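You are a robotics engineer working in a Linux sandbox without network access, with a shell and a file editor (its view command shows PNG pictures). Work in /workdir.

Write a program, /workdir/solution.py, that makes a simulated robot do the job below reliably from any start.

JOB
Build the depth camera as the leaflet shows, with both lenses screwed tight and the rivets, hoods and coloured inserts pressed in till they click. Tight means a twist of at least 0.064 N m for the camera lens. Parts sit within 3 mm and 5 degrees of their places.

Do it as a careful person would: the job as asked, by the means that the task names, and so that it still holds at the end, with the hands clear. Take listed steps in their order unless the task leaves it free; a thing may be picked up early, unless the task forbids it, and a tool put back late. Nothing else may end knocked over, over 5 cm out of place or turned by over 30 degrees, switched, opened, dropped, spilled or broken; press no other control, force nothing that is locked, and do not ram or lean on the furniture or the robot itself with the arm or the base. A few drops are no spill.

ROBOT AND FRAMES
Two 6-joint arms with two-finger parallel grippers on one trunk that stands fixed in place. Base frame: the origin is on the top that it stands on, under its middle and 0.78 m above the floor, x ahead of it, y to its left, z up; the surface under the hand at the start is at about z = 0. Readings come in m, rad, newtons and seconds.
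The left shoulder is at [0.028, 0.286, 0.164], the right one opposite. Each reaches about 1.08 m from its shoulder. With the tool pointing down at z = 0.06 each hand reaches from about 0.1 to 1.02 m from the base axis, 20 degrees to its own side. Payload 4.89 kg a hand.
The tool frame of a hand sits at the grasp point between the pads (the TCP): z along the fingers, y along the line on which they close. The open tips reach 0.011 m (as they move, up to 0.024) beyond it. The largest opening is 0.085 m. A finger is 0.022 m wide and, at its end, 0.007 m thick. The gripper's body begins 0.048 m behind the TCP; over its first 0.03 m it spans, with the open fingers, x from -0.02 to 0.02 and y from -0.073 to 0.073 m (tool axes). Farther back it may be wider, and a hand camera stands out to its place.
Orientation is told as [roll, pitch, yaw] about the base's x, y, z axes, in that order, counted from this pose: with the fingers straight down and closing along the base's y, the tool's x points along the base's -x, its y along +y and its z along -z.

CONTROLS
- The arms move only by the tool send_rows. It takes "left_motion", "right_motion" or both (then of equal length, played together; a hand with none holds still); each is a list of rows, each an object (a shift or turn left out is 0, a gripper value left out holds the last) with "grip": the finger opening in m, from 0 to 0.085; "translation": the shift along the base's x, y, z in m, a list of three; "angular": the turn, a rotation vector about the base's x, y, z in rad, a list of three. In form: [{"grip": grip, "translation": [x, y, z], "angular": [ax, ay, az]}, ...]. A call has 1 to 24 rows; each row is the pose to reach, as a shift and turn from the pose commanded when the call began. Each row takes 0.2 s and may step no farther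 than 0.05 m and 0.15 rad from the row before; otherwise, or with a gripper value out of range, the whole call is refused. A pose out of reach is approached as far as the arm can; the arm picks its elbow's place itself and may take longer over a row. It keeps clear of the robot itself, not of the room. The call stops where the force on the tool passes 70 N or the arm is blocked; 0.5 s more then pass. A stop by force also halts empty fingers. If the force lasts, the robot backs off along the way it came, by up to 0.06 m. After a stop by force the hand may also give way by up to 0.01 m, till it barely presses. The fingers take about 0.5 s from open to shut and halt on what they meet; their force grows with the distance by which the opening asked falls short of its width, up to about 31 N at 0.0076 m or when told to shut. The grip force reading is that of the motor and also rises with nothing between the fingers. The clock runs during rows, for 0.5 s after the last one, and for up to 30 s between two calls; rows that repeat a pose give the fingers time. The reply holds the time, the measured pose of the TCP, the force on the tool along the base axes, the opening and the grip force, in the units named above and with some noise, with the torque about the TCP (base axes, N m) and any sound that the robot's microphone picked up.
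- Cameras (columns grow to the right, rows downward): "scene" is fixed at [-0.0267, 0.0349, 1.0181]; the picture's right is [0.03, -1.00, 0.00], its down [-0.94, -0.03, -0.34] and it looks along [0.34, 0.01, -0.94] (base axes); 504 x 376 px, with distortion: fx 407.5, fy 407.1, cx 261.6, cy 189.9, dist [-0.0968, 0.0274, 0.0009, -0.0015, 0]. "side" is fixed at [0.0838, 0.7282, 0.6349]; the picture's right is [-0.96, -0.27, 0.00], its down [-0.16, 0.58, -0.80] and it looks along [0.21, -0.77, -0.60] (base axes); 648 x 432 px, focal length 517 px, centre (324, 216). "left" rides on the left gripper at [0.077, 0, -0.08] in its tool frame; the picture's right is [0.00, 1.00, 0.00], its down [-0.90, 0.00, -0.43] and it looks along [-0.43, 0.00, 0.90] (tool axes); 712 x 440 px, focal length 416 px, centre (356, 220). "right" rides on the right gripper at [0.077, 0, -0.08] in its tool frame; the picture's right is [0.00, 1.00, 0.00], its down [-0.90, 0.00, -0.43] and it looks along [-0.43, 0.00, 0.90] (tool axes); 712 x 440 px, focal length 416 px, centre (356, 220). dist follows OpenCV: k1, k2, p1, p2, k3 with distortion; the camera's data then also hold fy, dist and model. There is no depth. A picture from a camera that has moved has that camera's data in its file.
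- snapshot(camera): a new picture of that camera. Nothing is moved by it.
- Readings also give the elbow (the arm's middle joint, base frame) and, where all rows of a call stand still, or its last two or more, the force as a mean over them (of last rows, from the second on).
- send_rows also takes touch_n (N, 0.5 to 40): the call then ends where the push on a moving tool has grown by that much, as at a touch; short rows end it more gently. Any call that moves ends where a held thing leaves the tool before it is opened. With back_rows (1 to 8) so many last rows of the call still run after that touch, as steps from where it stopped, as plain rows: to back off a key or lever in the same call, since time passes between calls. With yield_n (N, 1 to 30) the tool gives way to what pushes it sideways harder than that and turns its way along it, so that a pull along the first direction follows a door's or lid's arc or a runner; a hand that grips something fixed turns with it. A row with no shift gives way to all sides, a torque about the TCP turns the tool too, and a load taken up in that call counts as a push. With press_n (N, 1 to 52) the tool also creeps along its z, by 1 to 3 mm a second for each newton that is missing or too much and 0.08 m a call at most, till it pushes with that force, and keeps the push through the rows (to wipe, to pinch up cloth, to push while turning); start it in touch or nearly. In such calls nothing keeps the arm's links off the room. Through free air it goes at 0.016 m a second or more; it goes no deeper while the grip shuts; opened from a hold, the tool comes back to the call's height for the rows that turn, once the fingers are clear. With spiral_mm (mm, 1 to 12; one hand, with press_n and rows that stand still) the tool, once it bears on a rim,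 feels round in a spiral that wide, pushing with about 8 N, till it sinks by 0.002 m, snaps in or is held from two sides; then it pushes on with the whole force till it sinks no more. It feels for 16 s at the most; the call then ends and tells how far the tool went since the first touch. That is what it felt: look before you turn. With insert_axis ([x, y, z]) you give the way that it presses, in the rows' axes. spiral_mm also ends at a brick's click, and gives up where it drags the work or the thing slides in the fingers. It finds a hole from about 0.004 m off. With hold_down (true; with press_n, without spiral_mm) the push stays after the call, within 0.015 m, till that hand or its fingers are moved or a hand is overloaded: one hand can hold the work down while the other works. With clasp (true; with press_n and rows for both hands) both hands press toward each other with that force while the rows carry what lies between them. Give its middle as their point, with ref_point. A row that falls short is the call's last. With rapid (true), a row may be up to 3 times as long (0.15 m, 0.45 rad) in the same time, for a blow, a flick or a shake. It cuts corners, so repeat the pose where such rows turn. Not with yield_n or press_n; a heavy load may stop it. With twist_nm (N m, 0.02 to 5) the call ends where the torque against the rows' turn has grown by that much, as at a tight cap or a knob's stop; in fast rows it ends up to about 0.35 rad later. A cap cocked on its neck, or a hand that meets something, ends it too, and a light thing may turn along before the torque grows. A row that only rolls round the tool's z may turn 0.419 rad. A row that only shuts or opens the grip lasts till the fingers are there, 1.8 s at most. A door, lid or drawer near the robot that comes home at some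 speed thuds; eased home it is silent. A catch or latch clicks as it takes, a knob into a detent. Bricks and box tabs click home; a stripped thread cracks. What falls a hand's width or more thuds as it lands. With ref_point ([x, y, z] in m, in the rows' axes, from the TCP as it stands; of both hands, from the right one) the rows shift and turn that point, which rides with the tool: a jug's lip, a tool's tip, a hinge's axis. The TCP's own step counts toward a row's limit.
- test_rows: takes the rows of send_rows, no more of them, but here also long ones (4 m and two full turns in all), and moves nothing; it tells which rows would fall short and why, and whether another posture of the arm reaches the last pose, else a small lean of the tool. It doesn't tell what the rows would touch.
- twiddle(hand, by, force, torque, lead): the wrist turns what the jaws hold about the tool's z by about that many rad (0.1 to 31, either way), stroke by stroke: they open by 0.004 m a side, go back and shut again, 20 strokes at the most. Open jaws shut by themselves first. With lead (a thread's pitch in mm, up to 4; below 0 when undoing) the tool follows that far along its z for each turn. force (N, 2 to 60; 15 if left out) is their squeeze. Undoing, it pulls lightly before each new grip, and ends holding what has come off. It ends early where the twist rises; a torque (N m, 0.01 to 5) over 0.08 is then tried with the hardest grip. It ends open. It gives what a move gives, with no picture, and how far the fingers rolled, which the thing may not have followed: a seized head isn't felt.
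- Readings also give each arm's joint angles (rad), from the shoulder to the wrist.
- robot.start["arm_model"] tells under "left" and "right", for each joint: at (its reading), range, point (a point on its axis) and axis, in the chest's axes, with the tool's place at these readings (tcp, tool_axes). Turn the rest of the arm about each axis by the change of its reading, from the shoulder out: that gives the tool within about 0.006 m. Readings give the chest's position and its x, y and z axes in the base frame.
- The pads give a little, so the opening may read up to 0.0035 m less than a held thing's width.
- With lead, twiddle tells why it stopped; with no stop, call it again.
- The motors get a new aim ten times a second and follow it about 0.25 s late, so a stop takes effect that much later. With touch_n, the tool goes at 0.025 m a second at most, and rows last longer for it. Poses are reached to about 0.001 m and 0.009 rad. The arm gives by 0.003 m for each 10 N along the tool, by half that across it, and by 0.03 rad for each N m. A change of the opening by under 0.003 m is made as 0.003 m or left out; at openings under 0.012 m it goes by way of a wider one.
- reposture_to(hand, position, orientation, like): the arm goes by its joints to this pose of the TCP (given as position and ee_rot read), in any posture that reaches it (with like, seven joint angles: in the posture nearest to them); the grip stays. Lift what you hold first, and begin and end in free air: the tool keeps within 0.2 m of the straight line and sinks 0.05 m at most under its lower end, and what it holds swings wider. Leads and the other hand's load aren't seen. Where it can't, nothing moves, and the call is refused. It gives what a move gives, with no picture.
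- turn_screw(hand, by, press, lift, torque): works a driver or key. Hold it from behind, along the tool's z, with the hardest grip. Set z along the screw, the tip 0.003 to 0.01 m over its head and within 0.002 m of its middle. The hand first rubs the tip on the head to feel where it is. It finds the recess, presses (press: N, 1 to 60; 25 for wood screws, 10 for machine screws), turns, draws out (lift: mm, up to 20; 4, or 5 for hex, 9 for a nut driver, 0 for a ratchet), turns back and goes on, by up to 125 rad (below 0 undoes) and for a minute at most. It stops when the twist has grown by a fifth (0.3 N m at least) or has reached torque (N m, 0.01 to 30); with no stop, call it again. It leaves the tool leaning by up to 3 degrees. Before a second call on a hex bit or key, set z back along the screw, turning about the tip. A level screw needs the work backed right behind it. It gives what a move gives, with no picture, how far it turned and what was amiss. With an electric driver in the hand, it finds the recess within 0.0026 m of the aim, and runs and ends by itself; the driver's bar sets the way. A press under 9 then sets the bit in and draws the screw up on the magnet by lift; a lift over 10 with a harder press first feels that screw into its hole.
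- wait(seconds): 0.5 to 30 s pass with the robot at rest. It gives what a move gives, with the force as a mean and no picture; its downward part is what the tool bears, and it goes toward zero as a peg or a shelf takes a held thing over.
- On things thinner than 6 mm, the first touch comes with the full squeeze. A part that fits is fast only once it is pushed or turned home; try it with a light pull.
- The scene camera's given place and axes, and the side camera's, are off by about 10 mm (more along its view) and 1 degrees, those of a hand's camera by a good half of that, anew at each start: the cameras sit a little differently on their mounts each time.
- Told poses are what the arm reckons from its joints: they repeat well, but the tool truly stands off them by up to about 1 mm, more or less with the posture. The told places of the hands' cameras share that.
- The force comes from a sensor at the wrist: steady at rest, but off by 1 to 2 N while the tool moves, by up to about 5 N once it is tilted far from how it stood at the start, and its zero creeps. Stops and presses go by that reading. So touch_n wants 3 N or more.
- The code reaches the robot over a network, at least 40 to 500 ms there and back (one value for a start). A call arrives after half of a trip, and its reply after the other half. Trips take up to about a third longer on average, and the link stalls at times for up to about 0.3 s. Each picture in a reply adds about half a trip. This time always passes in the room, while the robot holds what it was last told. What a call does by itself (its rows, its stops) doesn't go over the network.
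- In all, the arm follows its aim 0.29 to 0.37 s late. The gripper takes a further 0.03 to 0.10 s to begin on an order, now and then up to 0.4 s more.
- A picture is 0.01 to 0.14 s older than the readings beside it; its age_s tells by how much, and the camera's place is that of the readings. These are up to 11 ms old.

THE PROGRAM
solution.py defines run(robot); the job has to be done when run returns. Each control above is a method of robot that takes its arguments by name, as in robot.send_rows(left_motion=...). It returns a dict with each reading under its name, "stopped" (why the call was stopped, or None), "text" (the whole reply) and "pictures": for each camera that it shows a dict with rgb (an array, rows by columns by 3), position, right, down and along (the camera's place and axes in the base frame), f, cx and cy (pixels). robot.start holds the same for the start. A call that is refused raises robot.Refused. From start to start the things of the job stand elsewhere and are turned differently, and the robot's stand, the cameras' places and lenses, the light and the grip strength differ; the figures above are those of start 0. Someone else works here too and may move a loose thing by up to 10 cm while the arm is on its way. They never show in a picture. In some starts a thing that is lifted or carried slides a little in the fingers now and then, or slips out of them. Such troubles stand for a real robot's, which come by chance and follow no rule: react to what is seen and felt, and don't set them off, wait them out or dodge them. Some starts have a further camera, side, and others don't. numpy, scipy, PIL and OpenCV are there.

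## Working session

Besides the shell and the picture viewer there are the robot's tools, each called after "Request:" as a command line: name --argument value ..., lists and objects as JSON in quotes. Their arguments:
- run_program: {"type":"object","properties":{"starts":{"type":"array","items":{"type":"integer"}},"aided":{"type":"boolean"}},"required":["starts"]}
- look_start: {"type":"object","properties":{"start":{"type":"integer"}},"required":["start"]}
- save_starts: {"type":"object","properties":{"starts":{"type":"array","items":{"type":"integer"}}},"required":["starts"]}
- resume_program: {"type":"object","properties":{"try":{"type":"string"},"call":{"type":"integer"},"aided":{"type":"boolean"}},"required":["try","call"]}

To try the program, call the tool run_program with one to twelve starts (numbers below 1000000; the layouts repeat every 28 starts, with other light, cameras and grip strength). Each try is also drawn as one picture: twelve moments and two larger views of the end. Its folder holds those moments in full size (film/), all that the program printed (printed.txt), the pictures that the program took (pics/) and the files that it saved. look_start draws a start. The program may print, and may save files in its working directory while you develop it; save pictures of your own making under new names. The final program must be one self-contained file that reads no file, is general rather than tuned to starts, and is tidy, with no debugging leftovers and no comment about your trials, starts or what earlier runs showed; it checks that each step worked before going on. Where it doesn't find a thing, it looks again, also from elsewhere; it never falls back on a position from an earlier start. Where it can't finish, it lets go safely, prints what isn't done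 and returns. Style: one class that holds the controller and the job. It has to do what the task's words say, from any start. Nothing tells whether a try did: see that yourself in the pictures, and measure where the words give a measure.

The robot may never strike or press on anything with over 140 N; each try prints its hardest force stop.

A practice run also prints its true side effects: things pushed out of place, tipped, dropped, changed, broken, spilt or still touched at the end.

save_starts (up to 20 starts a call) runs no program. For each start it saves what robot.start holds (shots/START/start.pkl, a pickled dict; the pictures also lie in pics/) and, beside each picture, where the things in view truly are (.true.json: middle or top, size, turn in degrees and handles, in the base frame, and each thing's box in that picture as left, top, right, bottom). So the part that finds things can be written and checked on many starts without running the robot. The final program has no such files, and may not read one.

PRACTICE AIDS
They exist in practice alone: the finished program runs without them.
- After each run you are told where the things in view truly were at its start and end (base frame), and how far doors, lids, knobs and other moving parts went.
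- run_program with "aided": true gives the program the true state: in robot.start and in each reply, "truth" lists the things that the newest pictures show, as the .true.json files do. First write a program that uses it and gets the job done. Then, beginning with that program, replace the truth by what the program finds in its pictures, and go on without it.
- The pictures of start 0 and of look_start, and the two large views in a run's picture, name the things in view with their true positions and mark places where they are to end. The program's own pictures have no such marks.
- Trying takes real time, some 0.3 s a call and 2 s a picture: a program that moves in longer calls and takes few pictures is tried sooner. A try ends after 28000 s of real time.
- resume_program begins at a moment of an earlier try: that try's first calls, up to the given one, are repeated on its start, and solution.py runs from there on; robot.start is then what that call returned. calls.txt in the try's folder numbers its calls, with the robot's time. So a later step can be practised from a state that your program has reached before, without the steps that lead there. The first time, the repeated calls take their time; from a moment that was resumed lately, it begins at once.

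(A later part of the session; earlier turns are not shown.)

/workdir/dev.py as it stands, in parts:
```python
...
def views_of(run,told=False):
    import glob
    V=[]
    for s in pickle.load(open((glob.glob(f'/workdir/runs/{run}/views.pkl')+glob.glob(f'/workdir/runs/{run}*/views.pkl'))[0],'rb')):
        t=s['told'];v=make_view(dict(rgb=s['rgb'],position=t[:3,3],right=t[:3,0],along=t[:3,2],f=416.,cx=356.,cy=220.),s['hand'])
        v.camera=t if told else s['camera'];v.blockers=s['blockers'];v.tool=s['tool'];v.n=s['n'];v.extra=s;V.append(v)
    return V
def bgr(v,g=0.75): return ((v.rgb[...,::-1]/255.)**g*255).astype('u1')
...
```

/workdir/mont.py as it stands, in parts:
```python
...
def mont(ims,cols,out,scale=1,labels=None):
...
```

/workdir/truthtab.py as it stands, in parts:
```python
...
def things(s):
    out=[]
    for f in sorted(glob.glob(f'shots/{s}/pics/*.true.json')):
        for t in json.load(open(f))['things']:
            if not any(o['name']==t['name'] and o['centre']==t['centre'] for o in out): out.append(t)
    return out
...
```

```bash
cd /workdir && cat src/m_class.py
```

```text
# ---------------------------------------------------------------- the controller and the job

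class Setback(Exception):
    """A move or a step that did not come off."""


def other(hand):
    return HANDS[1 - HANDS.index(hand)]


class CameraBuilder:
    def __init__(self, robot):
        self.robot = robot
        self.reading = robot.start
        self.mount = {hand: np.eye(4) for hand in HANDS}     # true camera pose in the told one
        self.aim = {hand: self.tool(hand) for hand in HANDS}    # the pose last commanded
        self.held = {hand: None for hand in HANDS}
        self.parts = []
        self.fixtures = []
        self.mat = None
        self.far_side = 0.6
        self.random = np.random.default_rng(0)

    # ------------------------------------------------------------ state

    def tool(self, hand):
        turn = Rotation.from_euler("xyz", self.reading[hand + "_ee_rot"]).as_rotvec()
        return pose(self.reading[hand + "_position"], turn) @ POINTING_DOWN

    def joints(self, hand):
        return np.delete(self.reading[hand + "_joint angles"], 2)

    def opening(self, hand):
        return float(np.clip(self.reading[hand + "_gripper_width"], 0, 0.085))

    def obstacles(self, *but):
        """The solids of all that stands on the table, but for these parts and those in the hands."""
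        loose = [part for part in self.parts if not any(part is one for one in (*but, *self.held.values()))]
        return joined(self.fixtures + [solids(part.model.pieces, part.at) for part in loose])

    def hand_balls(self, hand, opening=None):
        """Balls that fill out the gripper and what it holds."""
        balls = gripper_balls(self.opening(hand) if opening is None else opening)
        part = self.held[hand]
        if part is None:
            return balls
        points = apply(part.in_hand, part.model.points[::len(part.model.points) // 60 + 1])
        return np.vstack([balls, np.column_stack([points, np.zeros(len(points))])])

    def room(self, hand, joints, balls, bodies, other_joints=None):
        """For each posture: the gap to the solids and the table; negative where the robot is in its own way."""
        joints = np.reshape(joints, (-1, 6))
        gaps = np.full(len(joints), -1.0)
        valid = np.flatnonzero(((joints > JOINT_LOW) & (joints < JOINT_HIGH)).all(1))
        if not len(valid):
            return gaps
        centres, radii, links = arm_balls(hand, joints[valid], balls)
        other_joints = self.joints(other(hand)) if other_joints is None else other_joints
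        other_centres, other_radii, other_links = arm_balls(other(hand), other_joints, self.hand_balls(other(hand)))
        far, near, moving = links >= 6, links <= 2, links > 1
        arm, other_arm = radii > 0.02, other_radii > 0.02
        own = np.minimum.reduce([
            ball_gaps(centres[:, far], radii[far], centres[:, near], radii[near]) - 0.028,
            ball_gaps(centres[:, arm], radii[arm], other_centres[0], other_radii) - 0.028,
            ball_gaps(centres, radii, other_centres[0, other_arm], other_radii[other_arm]) - 0.028])
        centres, radii = centres[:, moving], radii[moving]
        flat = centres.reshape(-1, 3)
        low = np.flatnonzero(centres[..., 2] - radii < 0.33)
        each = np.minimum.reduce([centres[..., 2], self.far_side - centres[..., 0], SIDE_ROOM - np.abs(centres[..., 1])]) - radii
        if len(low) and len(bodies):
            each.flat[low] = np.minimum(each.flat[low], distances(bodies, flat[low]).min(1) - radii[low % len(radii)])
        trunk = (distances(TRUNK, flat).min(1).reshape(each.shape) - radii).min(1) - 0.008
        gaps[valid] = np.where(np.minimum(own, trunk) > 0, each.min(1), -1.0)
        return gaps

    # ------------------------------------------------------------ moves

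    def send(self, hand, poses, grip=None, **options):
        """Takes the tool through these poses; tells why it stopped on the way, or None."""
        poses = list(poses)
        while poses:
            start, rows = self.aim[hand], []
            while poses and len(rows) < 24 and (not rows or np.linalg.norm(rows[-1]["angular"]) < 1.9):
                at = poses.pop(0)
                rows.append({"translation": (at[:3, 3] - start[:3, 3]).tolist(), "angular": turn_between(start, at).tolist()})
                if grip is not None:
                    rows[-1]["grip"] = float(np.clip(grip, 0, 0.085))
            self.reading = self.robot.send_rows(**{hand + "_motion": rows}, **options)
            stopped = self.reading["stopped"] or ("out of reach" if "out of reach" in self.reading["text"] else None)
            self.aim[hand] = self.tool(hand) if stopped else at
            if stopped:
                return stopped
        return None

    def grip(self, hand, opening):
        self.reading = self.robot.send_rows(**{hand + "_motion": [{"grip": float(np.clip(opening, 0, 0.085))}]})

    def glide(self, hand, target, step=0.02, **options):
        return self.send(hand, straight(self.aim[hand], target, step) + [target], **options)

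    def nudge(self, hand, shift, step=0.02, **options):
        return self.glide(hand, shifted(self.aim[hand], shift), step, **options)

    def settle(self, hand, target, tip, tolerance=0.00025):
        """Brings a point that rides with the tool to the line that it has at the target, along the tool's z.

        The arm leaves out steps of under half a millimetre, so it steps aside and comes back.
        """
        for attempt in range(10):
            error = apply(target, tip) - apply(self.tool(hand), tip)
            error -= (error @ target[:3, 2]) * target[:3, 2]
            if np.linalg.norm(error) < tolerance * (1 + attempt / 10):
                return
            aim = shifted(self.aim[hand], error / 2)
            aside = shifted(aim, 0.002 * np.sign(error) * (np.abs(error) > tolerance / 2))
            self.send(hand, [aside, aside, aim])

    def route(self, hand, target, margin=0.025):
        """Tool poses that lead to the target clear of everything, or None."""
        start, balls, bodies = self.aim[hand], self.hand_balls(hand), self.obstacles()
        first, last = self.joints(hand), joints_for(hand, target)[0]
        at_ends = self.room(hand, [first, last], balls, bodies)
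        if at_ends[1] < 0:
            return None

        def clear(poses):
            joints = np.vstack([first, joints_for(hand, poses)])
            if np.isnan(joints).any() or np.abs(np.diff(joints, axis=0)).max() > 0.5:
                return False
            joints = (joints[:-1, None] + np.array([1, 2, 3])[:, None] / 3 * np.diff(joints, axis=0)[:, None]).reshape(-1, 6)
            places = arm_links(hand, joints)[0][:, :3, 3]
            away = np.linalg.norm(places[:, None] - [start[:3, 3], target[:3, 3]], axis=2)
            wanted = np.minimum(margin, (np.maximum(at_ends, -0.004) - 0.002 + 0.2 * away).min(1))
            gaps = self.room(hand, joints, balls, bodies)
            return ((gaps > wanted) | ((at_ends[0] == -1) & (away[:, 0] < 0.05))).all()

        def ways():
            if np.linalg.norm(target[:3, 3] - start[:3, 3]) < 0.15 and np.abs(last - first).max() < 1:
                yield straight(start, target, 0.03)
            yield sweep(hand, first, last)
            for rises in sorted(itertools.product((0, 0.04, 0.09, 0.16, 0.28), repeat=2), key=sum)[1:]:
                up, over = shifted(start, rises[0] * UP), shifted(target, rises[1] * UP)
                ends = joints_for(hand, [up, over])
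                if not np.isnan(ends).any():
                    yield straight(start, up) + [up] + sweep(hand, *ends) + [over] + straight(over, target)
            vias = (first + last) / 2 + np.random.default_rng(0).normal(0, 1, (400, 6)) * [0.5, 0.4, 0.5, 0.5, 0.3, 0.6]
            vias = vias[self.room(hand, vias, balls, bodies) > 2 * margin]
            for via in sorted(vias, key=lambda via: np.linalg.norm(via - first) + np.linalg.norm(via - last))[:40]:
                for rise in (0.0, 0.07):
                    up, over = shifted(start, rise * UP), shifted(target, rise * UP)
                    ends = joints_for(hand, [up, over])
                    if not np.isnan(ends).any():
                        there = sweep(hand, ends[0], via)
                        yield straight(start, up) + there + there[-1:] + sweep(hand, via, ends[1]) + straight(over, target)

        return next((poses for poses in ways() if clear(poses)), None)

    def travel(self, hand, target, grip=None):
        poses = self.route(hand, target)
        if poses is None:
            raise Setback("no clear way for the %s hand" % hand)
        stopped = self.send(hand, poses + [target], grip)
        if stopped:
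            raise Setback("the %s hand stopped on its way: %s" % (hand, stopped))

    def withdraw(self, hand):
        """Draws a hand back toward the robot, just above the height of the leaflet, and parks it."""
        x, _, z = self.aim[hand][:3, 3]
        self.nudge(hand, max(0, LEAFLET_TOP + 0.032 - z) * UP)
        self.nudge(hand, [min(0, 0.33 - x), 0, 0], 0.035)

    def park(self, hand):
        if np.abs(self.joints(hand) - PARKED).max() > 0.1:
            self.travel(hand, arm_links(hand, PARKED)[0][0])

    # ------------------------------------------------------------ looking

    def look(self, hand):
        view = make_view(self.robot.snapshot(camera=hand)["pictures"][hand], hand)
        view.camera = view.told @ self.mount[hand]
        view.blockers = joined([TRUNK] + [arm_solids(one, self.joints(one), self.opening(one)) for one in HANDS]
                               + [solids(part.model.pieces, self.tool(one) @ part.in_hand)
                                  for one, part in self.held.items() if part])
        return view

    def vantages(self, hand, spots, far, count=250):
        """Free tool poses from which the camera looks at these spots: each with how well and whence it sees them."""
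        picture = self.robot.start["pictures"][hand]
        field = np.array([picture["cx"], picture["cy"]]) / picture["f"] * 0.88
        tools = [aiming(tool_down(UP, self.random.uniform(-np.pi, np.pi), self.random.uniform(-0.2, 0.35)),
                        (self.random.choice(spots) + self.random.choice(spots)) / 2, far * self.random.uniform(0.9, 1.15))
                 for _ in range(count)]
        postures, bodies = joints_for(hand, tools), self.obstacles()
        gaps = self.room(hand, postures, self.hand_balls(hand), bodies, PARKED)
        screens = joined([TRUNK, arm_solids(other(hand), PARKED, 0.085), bodies[bodies[:, 2] > 0.1]])
        for k in np.flatnonzero(gaps > 0.03):
            camera = tools[k] @ CAMERA_MOUNT
            local = apply(inverse(camera), spots)
            sight = unit(camera[:3, 3] - spots)
            seen = (np.abs(local[:, :2]) < field * local[:, 2:]).all(1)
            seen &= ~hidden(joined([screens, arm_solids(hand, postures[k], self.opening(hand))]), spots, camera[:3, 3])
            worth = np.minimum(1, far / np.linalg.norm(local, axis=1)) * np.interp(sight[:, 2], [0.45, 0.7, 0.96, 1], [0, 1, 1, 0.5])
            ease = 1 - 0.07 * abs(postures[k, 5]) - 0.8 * max(0, MIRROR[hand][1] * camera[1, 3])
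            yield Record(hand=hand, tool=tools[k], joints=postures[k], sight=sight, worth=seen * worth, ease=ease)

    def scan(self, hands, spots, far, sides, most):
        """Takes pictures, this many at most, that show each of the spots from so many sides."""
        offers = [offer for hand in hands for offer in self.vantages(hand, spots, far)]
        wanted, chosen, views = np.full(len(spots), float(sides)), [], []
        while offers and len(chosen) < most:
            gains = [np.minimum(offer.worth, wanted) @ wanted * offer.ease for offer in offers]
            if max(gains) < 0.02 * len(spots):
                break
            chosen.append(offers.pop(int(np.argmax(gains))))
            wanted = np.maximum(wanted - chosen[-1].worth, 0)
            for offer in offers:
                offer.worth = offer.worth * np.minimum(1, np.linalg.norm(offer.sight - chosen[-1].sight, axis=1) / 0.45)
        while chosen:
            costs = [np.abs(offer.joints - self.joints(offer.hand)).max() + 9 * hands.index(offer.hand) for offer in chosen]
            offer = chosen.pop(int(np.argmin(costs)))
            self.park(other(offer.hand))
            views += self.look_from(offer.hand, [offer.tool])
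        return views

    def free_poses(self, hand, tools, margin=0.02):
        """Those of the tool poses that the hand can take with this margin."""
        gaps = self.room(hand, joints_for(hand, tools), self.hand_balls(hand), self.obstacles())
        return [tool for tool, gap in zip(tools, gaps) if gap > margin]

    def look_from(self, hand, tools):
        views = []
        for tool in self.free_poses(hand, tools):
            if self.route(hand, tool):
                self.travel(hand, tool)
                views.append(self.look(hand))
        return views

    def calibrate(self, hand, board):
        """Finds how the hand's camera sits on its mount from pictures of the circuit board."""
        middle = apply(board.at, BOARD.middle)
        across = np.arctan2(board.at[1, 0], board.at[0, 0]) + np.pi / 2
        across = (across + np.pi / 2) % np.pi - np.pi / 2
        stances = [(-1.45, 0.0, 0.28, 0.1), (-1.45, 0.3, 0.3, -0.1), (-0.6, 0.0, 0.24, 0.0), (0.0, 0.45, 0.22, 0.0),
                   (0.0, -0.15, 0.22, 0.0), (1.45, 0.3, 0.3, 0.1), (1.45, 0.0, 0.28, -0.1)]
        tools = [aiming(tool_down(middle, across + yaw, lean), middle, far) @ pose((-0.1 * far, aside, 0))
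                 for yaw, lean, far, aside in stances]
        views = self.look_from(hand, tools)
        found = mount_from_board(views, board.at)
        self.mount[hand] = inverse(views[0].told) @ views[0].camera
        board.at = found.at
        return views, found

    def measure(self, hand, part, tool, slack=FREE):
        """Looks at a part from beside and along the way that this tool pose takes to it."""
        middle = apply(part.at, part.model.middle)
        far = max(0.16, 2.5 * part.model.radius)
        last = aiming(tool, middle, far)
        wide = [last @ pose((0, side * 0.055, -0.015)) for side in (-1, 1)]
        views = self.look_from(hand, wide + [last])
        found = fit(part.model, part.at, views, (6, 4, 2, 1, 1), self.obstacles(part), slack)
        return views, found

    # ------------------------------------------------------------ handling

    def reachable(self, hand, tools, width, opening, bodies, back_off=0.05):
        """For each tool pose: how much room the hand has to come in with this opening and close to this width."""
        tools = np.array(tools)
        gaps = self.room(hand, joints_for(hand, tools), gripper_balls(width), bodies, PARKED)
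        for depth in (0, back_off / 2, back_off):
            free = np.flatnonzero(gaps > 0)
            joints = joints_for(hand, tools[free] @ pose((0, 0, -depth)))
            gaps[free] = np.minimum(gaps[free], self.room(hand, joints, gripper_balls(opening), bodies, PARKED))
        return gaps

    def take(self, hand, part, grip, opening):
        """Closes the fingers on a part and lifts it."""
        target = part.at @ grip.tool
        self.travel(hand, target @ pose((0, 0, -0.045)), opening)
        self.glide(hand, target @ pose((0, 0, -0.012)), 0.012, touch_n=8)
        stopped = self.glide(hand, target, 0.004, touch_n=6)
        self.grip(hand, 0)
        part.in_hand = inverse(self.tool(hand)) @ part.at
        self.held[hand] = part
        print("took", part.model.name, stopped, self.opening(hand), self.reading[hand + "_force"], show(inverse(target) @ self.tool(hand)))
        self.nudge(hand, 0.04 * UP, 0.012)

    def release(self, hand, opening):
        part = self.held[hand]
        part.at = self.tool(hand) @ part.in_hand
        self.grip(hand, opening)
        self.held[hand] = None

    def meeting(self, giver, part, in_hand, width):
        """Poses of both tools at which the other hand can take a part from the giver, and its grip."""
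        taker, random = other(giver), np.random.default_rng(0)
        grips = [grip for grip in grips_from_above(part.model, max(part.model.split + 1.5, part.model.tips)) if grip.cost == 0]
        fingers = gripper_solids(inverse(in_hand), width)
        balls = gripper_balls(grips[0].width + 0.014)
        grips = [grip for grip in grips if (distances(fingers, apply(grip.tool, balls[:, :3])).min(1) > balls[:, 3] - MM).all()]
        count = 20000
        places = np.tile(np.eye(4), (count, 1, 1))
        places[:, :3, :3] = Rotation.random(count, random_state=random).as_matrix()
        places[:, :3, 3] = self.mat[:3, 3] * [1, 0.5, 0] + random.uniform([-0.02, -0.15, 0.12], [0.15, 0.15, 0.3], (count, 3))
        picks = random.integers(len(grips), size=count)
        tools = places @ inverse(in_hand), places @ np.array([grip.tool for grip in grips])[picks]
        joints = joints_for(giver, tools[0]), joints_for(taker, tools[1])
        costs = sum(0.4 * np.abs(one[:, 5]) + np.square(one[:, 4] - np.pi / 2) + 2 * np.square(1 + tool[:, 2, 2])
                    for one, tool in zip(joints, tools))
        costs += 8 * places[:, 2, 3] + 2 * np.abs((tools[0][:, :3, 1] * tools[1][:, :3, 1]).sum(1))
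        bodies = self.obstacles(part)
        for k in np.argsort(costs)[:150]:
            way = joints_for(taker, [tools[1][k] @ pose((0, 0, -back)) for back in (0, 0.04, 0.08)])
            out = joints_for(giver, [tools[0][k] @ pose((0, 0, -back)) for back in (0, 0.05)])
            if (self.room(taker, way, balls, bodies, joints[0][k]).min() > 0.025
                    and self.room(giver, out, gripper_balls(width + 0.02), bodies, joints[1][k]).min() > 0.025):
                return tools[0][k], tools[1][k], grips[picks[k]]
        raise Setback("no place to hand over the " + part.model.name)

    def hand_over(self, giver):
        part, taker = self.held[giver], other(giver)
        offer, _, grip = self.meeting(giver, part, part.in_hand, self.opening(giver))
        self.travel(giver, offer)
        part.at = self.tool(giver) @ part.in_hand
        self.grip(taker, grip.width + 0.024)
        target = part.at @ grip.tool
        views = self.look_from(taker, [target @ pose(shift) for shift in ((0, -0.04, -0.07), (0, 0.04, -0.07), (-0.01, 0, -0.035))])
        found = fit(part.model, part.at, views, (6, 4, 2, 1, 1), slack=(0.003, 0.003, 0.003, 0.002, 0.002, 0.002))
        print("  offered", len(views), found.share, show(inverse(part.at) @ found.at))
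        part.at = found.at
        target = part.at @ grip.tool
        self.glide(taker, target @ pose((0, 0, -0.015)), 0.008, grip=grip.width + 0.012)
        self.settle(taker, target, np.array([0, 0, 0.02]), 0.0004)
        print(self.glide(taker, self.aim[taker] @ pose((0, 0, np.linalg.norm(target[:3, 3] - self.tool(taker)[:3, 3]))), 0.003, touch_n=5))
        in_hand = inverse(self.tool(taker)) @ part.at
        self.grip(taker, 0)
        print("  both", self.opening(taker), self.reading[taker + "_force"], self.reading[giver + "_force"], show(inverse(target) @ self.tool(taker)))
        self.release(giver, self.opening(giver) + 0.016)
        part.in_hand, self.held[taker] = in_hand, part
        self.glide(giver, self.aim[giver] @ pose((0, 0, -0.05)), 0.012)
        return taker, grip
```

```bash
cd /workdir && cat xbase.py dev.py x7.py build.py truthtab.py mont.py; ls runs/026_start1 runs/026_start1/pics | head -80
```

```text
import pickle,time,os
np.set_printoptions(precision=2,suppress=True,linewidth=200)
MODELS={m.name:m for m,_,_ in STEPS}
def rest(name,c,yaw,zaxis=UP):
    m=MODELS[name];at=frame(np.array(c,float),heading(np.radians(yaw)) if abs(zaxis[2])>0.5 else UP,np.array(zaxis,float))
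    return Record(model=m,at=at@pose(-m.middle),placed=False)
def show(at): return '%s z%s yaw%.1f'%(at[:3,3]*1e3,np.round(at[:3,2],3).tolist(),np.degrees(np.arctan2(at[1,0],at[0,0])))
class Counter:
    def __init__(s,r,n=0): s.r=r;s.n=n;s.start=r.start;s.Refused=r.Refused
    def __getattr__(s,k):
        def f(*a,**kw):
            s.n+=1;return getattr(s.r,k)(*a,**kw)
        return f
class Dev(CameraBuilder):
    shots=[];tag=''
    def look(s,hand):
        v=super().look(hand);s.shots.append(dict(hand=hand,rgb=v.rgb,told=v.told,camera=v.camera,blockers=v.blockers,tool=s.tool(hand),n=s.robot.n,tag=s.tag));return v
    def save(s):
        pickle.dump(s.shots,open('views.pkl','wb'))
    def checkpoint(s,tag):
        d={k:v for k,v in vars(s).items() if k not in('robot','reading','shots')}
        pickle.dump((s.robot.n,d),open('state_%s.pkl'%tag,'wb'));s.save();print('checkpoint',tag,'call',s.robot.n,'t',s.reading['t'])
    def restore(s,path):
        s.robot.n,d=pickle.load(open('/workdir/runs/'+path,'rb'));vars(s).update(d)
        for p in s.parts: p.model=MODELS[p.model.name]
    def part(s,name,k=0): return [p for p in s.parts if p.model.name==name][k]
    def start0(s):
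        s.mat=pose((0.342,-0.018,0),(0,0,-np.pi/2))
        s.fixtures=[solids([box(660,260,0,6)],s.mat),solids([box(120,24,0,13)],pose((0.257,-0.2636,0.006),(0,0,np.pi/2))),
          solids([box(10,420,0,306,5)],pose((0.478,0.2,0),(0,np.radians(30),0))),solids([box(300,600,0,110,700,-320)],pose())]
        D=-UP
        s.parts=[rest('camera back',[0.244,0.001,0.026],-20),rest('circuit board',[0.432,0.102,0.018],-90),rest('image sensor',[0.344,0.134,0.015],-56),rest('image sensor',[0.439,0.32,0.013],7),
         rest('dot projector',[0.192,0.173,0.009],0,[1,0,0]),rest('heat sink',[0.232,0.227,0.015],136),rest('camera cover',[0.476,-0.187,0.023],88),
         rest('push rivet',[0.373,-0.236,0.019],0,D),rest('push rivet',[0.423,-0.229,0.019],0,D),rest('projector window',[0.326,0.233,0.014],0),rest('status lens',[0.199,-0.183,0.006],0,-heading(0.3)),
         rest('camera lens',[0.287,-0.183,0.021],0),rest('camera lens',[0.464,-0.345,0.021],0),rest('lens hood',[0.22,0.316,0.021],0),rest('lens hood',[0.216,-0.31,0.023],0)]
    def best_grip(s,hand,part,seat=None,grips=None,extra=0.016):
        G=grips or grips_from_above(part.model);T=[part.at@g.tool for g in G]
        gaps=s.reachable(hand,T,G[0].width,min(G[0].width+extra,.085),s.obstacles(part));Q=joints_for(hand,T)
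        order=sorted([k for k in range(len(G)) if gaps[k]>0.0008],key=lambda k:G[k].cost+2*np.arccos(-T[k][2,2])+0.3*abs(Q[k,5]-Q[k,0])-40*min(gaps[k],.01))
        for k in order:
            if seat is None: return G[k],None
            S=[seat@t for t in turns_of(part.model)];TS=[x@G[k].tool for x in S]
            g2=s.reachable(hand,TS,G[0].width,G[0].width+0.008,s.obstacles(part,*[p for p in s.parts if p.placed and p.model in(BACK,BOARD)]));Q2=joints_for(hand,TS)
            ok=[j for j in range(len(S)) if g2[j]>0.001]
            if ok: return G[k],S[min(ok,key=lambda j:0.3*abs(Q2[j,5]-Q2[j,0])+3*abs(TS[j][:3,1]@seat[:3,0]))]
        return None,None
    def fetch(s,hand,part,seat=None,grips=None):
        g,_=s.best_grip(hand,part,seat,grips);op=min(g.width+0.016,.085)
        s.grip(hand,0.085 if g.width>0.04 else op)
        views,f=s.measure(hand,part,part.at@g.tool,getattr(part,'slack',(0.02,0.02,0.02,0.0005,0.0005,0.3) if abs(part.at[2,2])>0.5 else (0.02,0.02,0.02,0.3,0.0005,0.0005)));print(part.model.name,len(views),'share %.2f'%f.share,show(f.at));part.at=f.at
        g,st=s.best_grip(hand,part,seat,grips);s.take(hand,part,g,op);return g,st
    def inhand(s,hand,view,slack=(0.0003,0.002,0.0002,0.01,0.01,0.01)):
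        part=s.held[hand];T=s.tool(hand)
        f=fit(part.model,T@part.in_hand,[view],(3,2,1,1),None,slack)
        new=inverse(T)@f.at;print('  in hand share %.2f'%f.share,'shift',(apply(new,part.model.middle)-apply(part.in_hand,part.model.middle))*1e3,'turn',turn_between(part.in_hand,new)*1e3,'mid',apply(new,part.model.middle)*1e3);part.in_hand=new
    def state(s,hand,seat,tag=''):
        p=s.held[hand];R=s.reading
        print('  ',tag,(inverse(seat)@s.tool(hand)@p.in_hand)[:3,3]*1e3 if p else s.tool(hand)[:3,3]*1e3,'F',np.array(R[hand+'_force']),'M',np.array(R[hand+'_moment'])*100,(R['stopped'] or '')[:100],s.sound())
    def sound(s):
        return str(s.reading.get('heard') or '')
    def put(s,hand,part,host,x,z,turn,aside=0.06,depth=0.002,touch=4,err=(0,0,0)):
        m=part.model;dz={BACK.name:0,BOARD.name:21,COVER.name:18}[host.model.name]
        seat=lambda: host.at@pose((x*MM,0,(z-dz)*MM))@turn
        T=lambda up: shifted(seat()@inverse(part.in_hand),up*UP)
        up=m.entry*MM+0.025;long=m.size[0]>0.1
        offs=[(0.0,-.11,0.03),(0.0,.11,0.03)] if long else [(0,aside,0.02),(-0.025,0,0.012)]
        views=s.look_from(hand,[shifted(T(up+c),T(0)[:3,0]*a+T(0)[:3,1]*b) for a,b,c in offs])
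        s.inhand(hand,views[-1],(0.001,0.002,0.001,0.03,0.03,0.03) if long else (0.0001,0.0003,0.0001,0.001,0.001,0.001))
        for v in views: v.blockers=joined([v.blockers,solids(m.pieces,v.told@inverse(CAMERA_MOUNT)@part.in_hand)])
        f=fit(host.model,host.at,views,(4,2,1,1),s.obstacles(host),(0.01,0.01,0.002,0.0005,0.0005,0.1));print('  host share %.2f'%f.share,show(f.at),len(views))
        if host.model is BACK:
            f=fit(POSTS,f.at,views,(2,1,1),joined([s.obstacles(host),solids(BACK.pieces[:2],f.at)]),(0.002,0.002,0.001,0.0003,0.0003,0.02));print('  posts share %.2f'%f.share,show(f.at))
        host.at=shifted(f.at,err)
        s.travel(hand,T(m.entry*MM+0.015))
        for up in (0.003,):
            s.glide(hand,T(m.entry*MM+up),0.004);n=s.robot.n;s.settle(hand,T(0),part.in_hand[:3,3]);print(s.robot.n-n,'   resid',(s.tool(hand)@part.in_hand)[:3,3]*1e3-seat()[:3,3]*1e3,turn_between(T(0),s.tool(hand))*1e3)
        s.look(hand);s.state(hand,seat(),'above')
        s.nudge(hand,-(m.entry*MM+0.003+depth)*UP,0.0015,touch_n=touch);s.state(hand,seat(),'down')
        return seat()
    def letgo(s,hand,seat):
        part=s.held[hand];s.release(hand,min(0.085,s.opening(hand)+0.009));part.at=seat;part.placed=True
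        s.nudge(hand,0.06*UP,0.012)
        v=s.look(hand);f=fit(part.model,seat,[v],(3,2,1),s.obstacles(part),(0.0003,0.0003,0.005,0.01,0.01,0.01));print('  after share %.2f'%f.share,(inverse(seat)@f.at)[:3,3]*1e3)
    def step(s,hand,part,host,x,z,**kw):
        s.park(other(hand));dz={BACK.name:0,BOARD.name:21,COVER.name:18}[host.model.name]
        seat=host.at@pose((x*MM,0,(z-dz)*MM));g,st=s.fetch(hand,part,seat)
        return s.put(hand,part,host,x,z,inverse(seat)@st,**kw)
    def flipstep(s,hand,part,host,x,z,**kw):
        s.park(other(hand));dz={BACK.name:0,BOARD.name:21,COVER.name:18}[host.model.name]
        s.fetch(hand,part,None,grips_from_below(part.model))
        taker,g=s.hand_over(hand);s.park(hand)
        pass
        seat=host.at@pose((x*MM,0,(z-dz)*MM));S=[seat@t for t in turns_of(part.model)];TS=[a@inverse(part.in_hand) for a in S]
        g2=s.reachable(taker,TS,g.width,g.width+0.008,s.obstacles(part,*[p for p in s.parts if p.placed and p.model in(BACK,BOARD)]));Q2=joints_for(taker,TS)
        st=S[min([j for j in range(len(S)) if g2[j]>0.001],key=lambda j:0.3*abs(Q2[j,5]-Q2[j,0])+3*abs(TS[j][:3,1]@seat[:3,0]))]
        return taker,s.put(taker,part,host,x,z,inverse(seat)@st,**kw)
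    def press(s,hand,top,yaw,force=50,tag=''):
        T=tool_down(top+UP*tip_reach(0),yaw);s.travel(hand,shifted(T,0.02*UP),0.0);s.nudge(hand,-0.014*UP)
        z=lambda:(s.tool(hand)[2,3]-T[2,3])*1e3
        s.nudge(hand,-0.012*UP,0.001,touch_n=3);out=['touch %.1f'%z()]
        for k in range(16):
            s.nudge(hand,-0.0012*UP);f=s.reading[hand+'_force'][2];tx=s.reading['text'].split('chest axes')[1].split('\n',1)
            out.append('%.1f:%.0fN%s'%(z(),f,tx[1] if len(tx)>1 else ''))
            if f>force: break
        print(' press',tag,' '.join(out),[k for k in s.reading if 'left' not in k and 'right' not in k and k not in('stopped','text','t','pictures','chest position','chest axes')])
        s.glide(hand,shifted(T,0.05*UP))
    def truth(s,name):
        for t in s.robot.snapshot(camera='scene').get('truth',[]):
            if t['name']==name: print('   truth',t['centre'],t['tilt'],t['foot_top_z'])
    def still(s,hand,n=3,**kw):
        s.reading=s.robot.send_rows(**{hand+'_motion':[{}]*n},**kw);s.aim[hand]=s.tool(hand)
    def press2(s,hand,top,yaw,force=48):
        T=tool_down(top+UP*tip_reach(0),yaw);s.travel(hand,shifted(T,0.02*UP),0.0);s.nudge(hand,-0.014*UP)
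        z=lambda:(s.tool(hand)[2,3]-T[2,3])*1e3
        s.nudge(hand,-0.012*UP,0.001,touch_n=3);print('  touch %.1f'%z(),s.reading['t'])
        s.still(hand,10,press_n=force);print('  pressed %.1f'%z(),s.reading[hand+'_force'],s.reading['t'],s.sound(),s.reading['stopped'],[k for k in s.reading if 'left' not in k and 'right' not in k])
        s.glide(hand,shifted(T,0.05*UP))
import sys,pickle,time,glob
for f in sorted(glob.glob('/workdir/src/[a-y]_*.py')): exec(compile(open(f).read(),f,'exec'))
from mont import mont
np.set_printoptions(precision=3,suppress=True,linewidth=200)
def loadviews(run,cal):
    S=pickle.load(open(f'runs/{run}/shots.pkl','rb')); y=np.load(cal);V=[]
    for s in S:
        v=make_view(s,s['hand']);x=y[:6] if s['hand']=='left' else y[6:12]
        v.camera=v.told@pose(x[3:],x[:3]);v.tag=s['tag'];v.read=s['read'];v.truth=s['truth'];V.append(v)
    return V
def overlay(v,model,at,n=400,half=None,others=None,more=()):
    e=outline(model,at,v,others);c=project(v,apply(at,model.middle))
    half=half or model.radius*1.15*416/np.linalg.norm(apply(at,model.middle)-v.camera[:3,3])
    k=n/(2*half);u,w=np.meshgrid(np.arange(n),np.arange(n))
    im=cv2.remap(np.ascontiguousarray(v.rgb[...,::-1]),((u-n/2)/k+c[0]).astype('f4'),((w-n/2)/k+c[1]).astype('f4'),cv2.INTER_CUBIC)
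    im=((im/255.)**0.65*255).astype('u1')
    for ee in [e]+[outline(m,a,v,others) for m,a in more]:
      for p in ee.pixels: cv2.circle(im,tuple((((p-c)*k+n/2)*8).astype(int)),8,(255,0,255),-1,cv2.LINE_AA,3)
    return im
def dims(make,x,at,views,slack=(0.02,)*3+(0.3,)*3,its=6):
    x=np.array(x,float);x0=x.copy();e0=at
    for it in range(its):
        m=make(*x);r=fit(m,at,views,(3,1.5,1) if it==0 else (1.5,1),slack=slack,expected=e0);at=r.at
        J=[];G=[];W=[];blur=1.8 if it<2 else 0.9
        for v in views:
            e=outline(m,at,v)
            if not len(e.points): continue
            o,c=edge_peaks(v,e.pixels,e.normals,5);g,t=match_edges(o,c,np.zeros(len(o)),blur)
            S=edge_slopes(v,apply(at,e.points),e.normals,apply(at,m.middle));cols=[]
            P=np.array(m.pieces)[e.owners]
            for k in range(len(x)):
                y=x.copy();y[k]+=0.01;Q=np.array(make(*y).pieces)[e.owners]
                d=(Q[:,:3]+(e.points-P[:,:3])/(P[:,3:6]+1e-12)*Q[:,3:6]-e.points)/0.01
                cols.append((S[:,:3]*(d@at[:3,:3].T)).sum(1))
            J.append(np.c_[S,np.array(cols).T]);G.append(g);W.append(t*e.lengths)
        J=np.vstack(J);G=np.concatenate(G);W=np.concatenate(W)
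        A=(J.T*W)@J+np.diag(np.r_[1/np.square(slack),np.ones(len(x))*0.5]);s=np.linalg.solve(A,(J.T*W)@G)
        x+=s[6:];pv=apply(at,m.middle);at=pose(pv+s[:3],s[3:6])@shifted(at,-pv)
    print(dict(zip(make.__code__.co_varnames,[float(a) for a in x.round(2)])),'share %.2f'%r.share,'at',at[:3,3]*1e3,'z',at[:3,2])
    return make(*x),at
exec(open('/workdir/xbase.py').read())
np.set_printoptions(precision=2,suppress=True,linewidth=200)
def views_of(run,told=False):
    import glob
    V=[]
    for s in pickle.load(open((glob.glob(f'/workdir/runs/{run}/views.pkl')+glob.glob(f'/workdir/runs/{run}*/views.pkl'))[0],'rb')):
        t=s['told'];v=make_view(dict(rgb=s['rgb'],position=t[:3,3],right=t[:3,0],along=t[:3,2],f=416.,cx=356.,cy=220.),s['hand'])
        v.camera=t if told else s['camera'];v.blockers=s['blockers'];v.tool=s['tool'];v.n=s['n'];v.extra=s;V.append(v)
    return V
def bgr(v,g=0.75): return ((v.rgb[...,::-1]/255.)**g*255).astype('u1')
class Fake:
    class Refused(Exception): pass
    def __init__(s,start=0):
        s.start=dict(pickle.load(open(f'/workdir/shots/{start}/start.pkl','rb')));s.n=0
def offline(state=None,start=0):
    b=Dev(Fake(start))
    if state: b.restore(state)
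    return b
def put_arm(b,h,q,op=0.085):
    T=arm_links(h,q)[0][0];b.aim[h]=T
    b.reading[h+'_position']=T[:3,3];b.reading[h+'_ee_rot']=Rotation.from_matrix((T@POINTING_DOWN.T)[:3,:3]).as_euler('xyz');b.reading[h+'_joint angles']=np.insert(q,2,0);b.reading[h+'_gripper_width']=op
def setup(b,bc):
    b.mat=pose((bc[0]-0.09,bc[1]-0.12,0),(0,0,-np.pi/2))
    b.far_side=b.mat[0,3]+0.29
    b.fixtures=[solids([box(660,260,0,6)],b.mat),solids([box(10,440,0,306,5)],pose((bc[0]+0.046,bc[1]+0.085,0),(0,np.radians(30),0))),
      solids([box(300,700,0,110,255,-420)],pose((bc[0],bc[1],0))),solids([box(900,1000,0,50)],pose((0.3,0,0)))]
def area(b):
    g=np.array([[x,y,0.015] for x in np.linspace(-0.38,0.38,20) for y in np.linspace(-0.18,0.18,10)]);g=apply(b.mat,g)
    return g
def run(robot):
    b=Dev(Counter(robot))
    try:
        for h in HANDS:
            b.withdraw(h)
        for h in HANDS: b.park(h)
        b.tag='over'
        for h in HANDS: b.look(h)
        T=b.robot.snapshot(camera='scene')['truth']+robot.start['truth']
        bc=[t for t in T if t['name']=='circuit board'][0]['centre'];setup(b,bc)
        spots=np.array([[bc[0]+x,bc[1]+y,0.018] for x in(-0.025,0.025) for y in(-0.1,-0.05,0,0.05,0.1)])
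        for h in HANDS:
            b.tag='cal';b.scan([h],spots,0.24,5,5)
        b.tag='survey';V=b.scan(['right','left'],area(b),0.36,3,9);print(len(V),b.reading['t'],b.robot.n,time.process_time())
    finally: b.save()
import glob,sys
src=''.join(open(f).read() for f in sorted(glob.glob('/workdir/src/[a-y]_*.py')))
if len(sys.argv)>1: src+='\n\n'+''.join(open('/workdir/'+f).read()+'\n' for f in sys.argv[1:])
else: src+=open('/workdir/src/z_run.py').read()
open('/workdir/solution.py','w').write(src);compile(src,'s','exec');print(len(src.splitlines()),'lines')
import json,glob,pickle,numpy as np
def things(s):
    out=[]
    for f in sorted(glob.glob(f'shots/{s}/pics/*.true.json')):
        for t in json.load(open(f))['things']:
            if not any(o['name']==t['name'] and o['centre']==t['centre'] for o in out): out.append(t)
    return out
if __name__=='__main__':
    import collections
    D=collections.defaultdict(list)
    for s in range(28):
        T=things(s)
        b=[t for t in T if t['name']=='circuit board']
        for t in T: D[t['name']].append((s,t))
    for n,l in D.items():
        print(n,l[0][1]['size'],len(l))
        print('   ',' '.join(f"{s}:({t['centre'][0]*1000:.0f},{t['centre'][1]*1000:.0f},{t['centre'][2]*1000:.0f})y{t['yaw']:.0f}t{t['tilt']}" for s,t in l))
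import sys,cv2,numpy as np
def mont(ims,cols,out,scale=1,labels=None):
    ims=[cv2.resize(i,None,fx=scale,fy=scale,interpolation=cv2.INTER_CUBIC if scale>1 else cv2.INTER_AREA) if scale!=1 else i.copy() for i in ims]
    h=max(i.shape[0] for i in ims);w=max(i.shape[1] for i in ims)
    rows=(len(ims)+cols-1)//cols
    M=np.zeros((rows*h,cols*w,3),np.uint8)
    for k,i in enumerate(ims):
        if labels: cv2.putText(i,str(labels[k]),(4,14),0,0.5,(0,255,255),1)
        M[k//cols*h:k//cols*h+i.shape[0],k%cols*w:k%cols*w+i.shape[1]]=i
    cv2.imwrite(out,M)
runs/026_start1:
calls.txt
film
film.png
pics
printed.txt
solution.py
views.pkl

runs/026_start1/pics:
000_left.json
000_left.png
000_right.json
000_right.png
000_scene.json
000_scene.png
000_side.json
000_side.png
009_left.json
009_left.png
010_right.json
010_right.png
011_scene.json
011_scene.png
015_left.json
015_left.png
017_left.json
017_left.png
020_left.json
020_left.png
022_left.json
022_left.png
025_left.json
025_left.png
029_right.json
029_right.png
032_right.json
032_right.png
034_right.json
034_right.png
037_right.json
037_right.png
042_right.json
042_right.png
045_right.json
045_right.png
049_right.json
049_right.png
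051_right.json
051_right.png
053_right.json
053_right.png
056_right.json
056_right.png
059_right.json
059_right.png
064_left.json
064_left.png
067_left.json
067_left.png
069_left.json
069_left.png
```

View /workdir/start0/pics/000_scene.png

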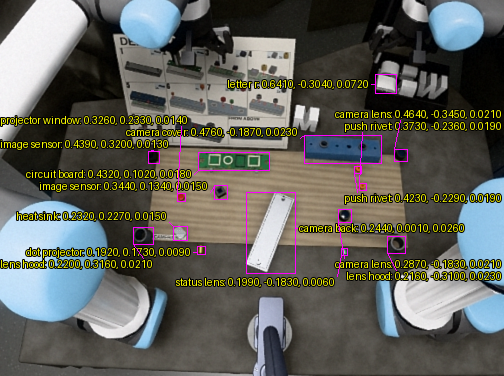

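```bash
cd /workdir && cat > t.py <<'E'
exec(open('dev.py').read())
V=views_of('026_start13')
print([(v.extra['tag'],v.hand) for v in V])
S=[v for v in V if v.extra['tag']!='cal']
mont([bgr(v) for v in S],3,'view/a.png',0.85)
import json
from truthtab import things
for t in things(13): print(t['name'],t['centre'],t['yaw'],t['tilt'],t['size'])
E
python t.py
```

```text
[('over', 'left'), ('over', 'right'), ('cal', 'left'), ('cal', 'left'), ('cal', 'left'), ('cal', 'left'), ('cal', 'left'), ('cal', 'right'), ('cal', 'right'), ('cal', 'right'), ('cal', 'right'), ('cal', 'right'), ('survey', 'right'), ('survey', 'right'), ('survey', 'right'), ('survey', 'right'), ('survey', 'left'), ('survey', 'left'), ('survey', 'left'), ('survey', 'left'), ('survey', 'left')]
camera back [0.269, -0.032, 0.027] -87.0 0 [0.2, 0.056, 0.043]
circuit board [0.382, 0.152, 0.018] -90.0 0 [0.188, 0.044, 0.008]
image sensor [0.229, 0.226, 0.015] -166.0 0 [0.024, 0.024, 0.018]
image sensor [0.33, 0.174, 0.015] 4.0 0 [0.024, 0.024, 0.018]
dot projector [0.297, 0.104, 0.015] 61.0 0 [0.018, 0.018, 0.018]
heat sink [0.178, 0.366, 0.014] 25.0 22 [0.02, 0.028, 0.017]
camera cover [0.382, -0.093, 0.023] -90.0 0 [0.2, 0.056, 0.034]
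push rivet [0.126, -0.089, 0.008] 128.0 92 [0.016, 0.016, 0.025]
camera lens [0.233, -0.33, 0.014] -1.0 90 [0.028, 0.028, 0.03]
lens hood [0.365, 0.277, 0.023] 87.0 0 [0.036, 0.034, 0.034]
push rivet [0.188, -0.324, 0.008] 151.0 92 [0.016, 0.016, 0.025]
camera lens [0.192, 0.068, 0.021] 145.0 0 [0.028, 0.028, 0.03]
lens hood [0.403, -0.274, 0.023] 19.0 0 [0.036, 0.034, 0.034]
projector window [0.172, 0.224, 0.014] 175.0 0 [0.018, 0.018, 0.016]
status lens [0.293, -0.273, 0.012] -154.0 92 [0.013, 0.013, 0.016]
camera leaflet [0.525, 0.225, 0.133] -90.0 0 [0.42, 0.193, 0.265]
```

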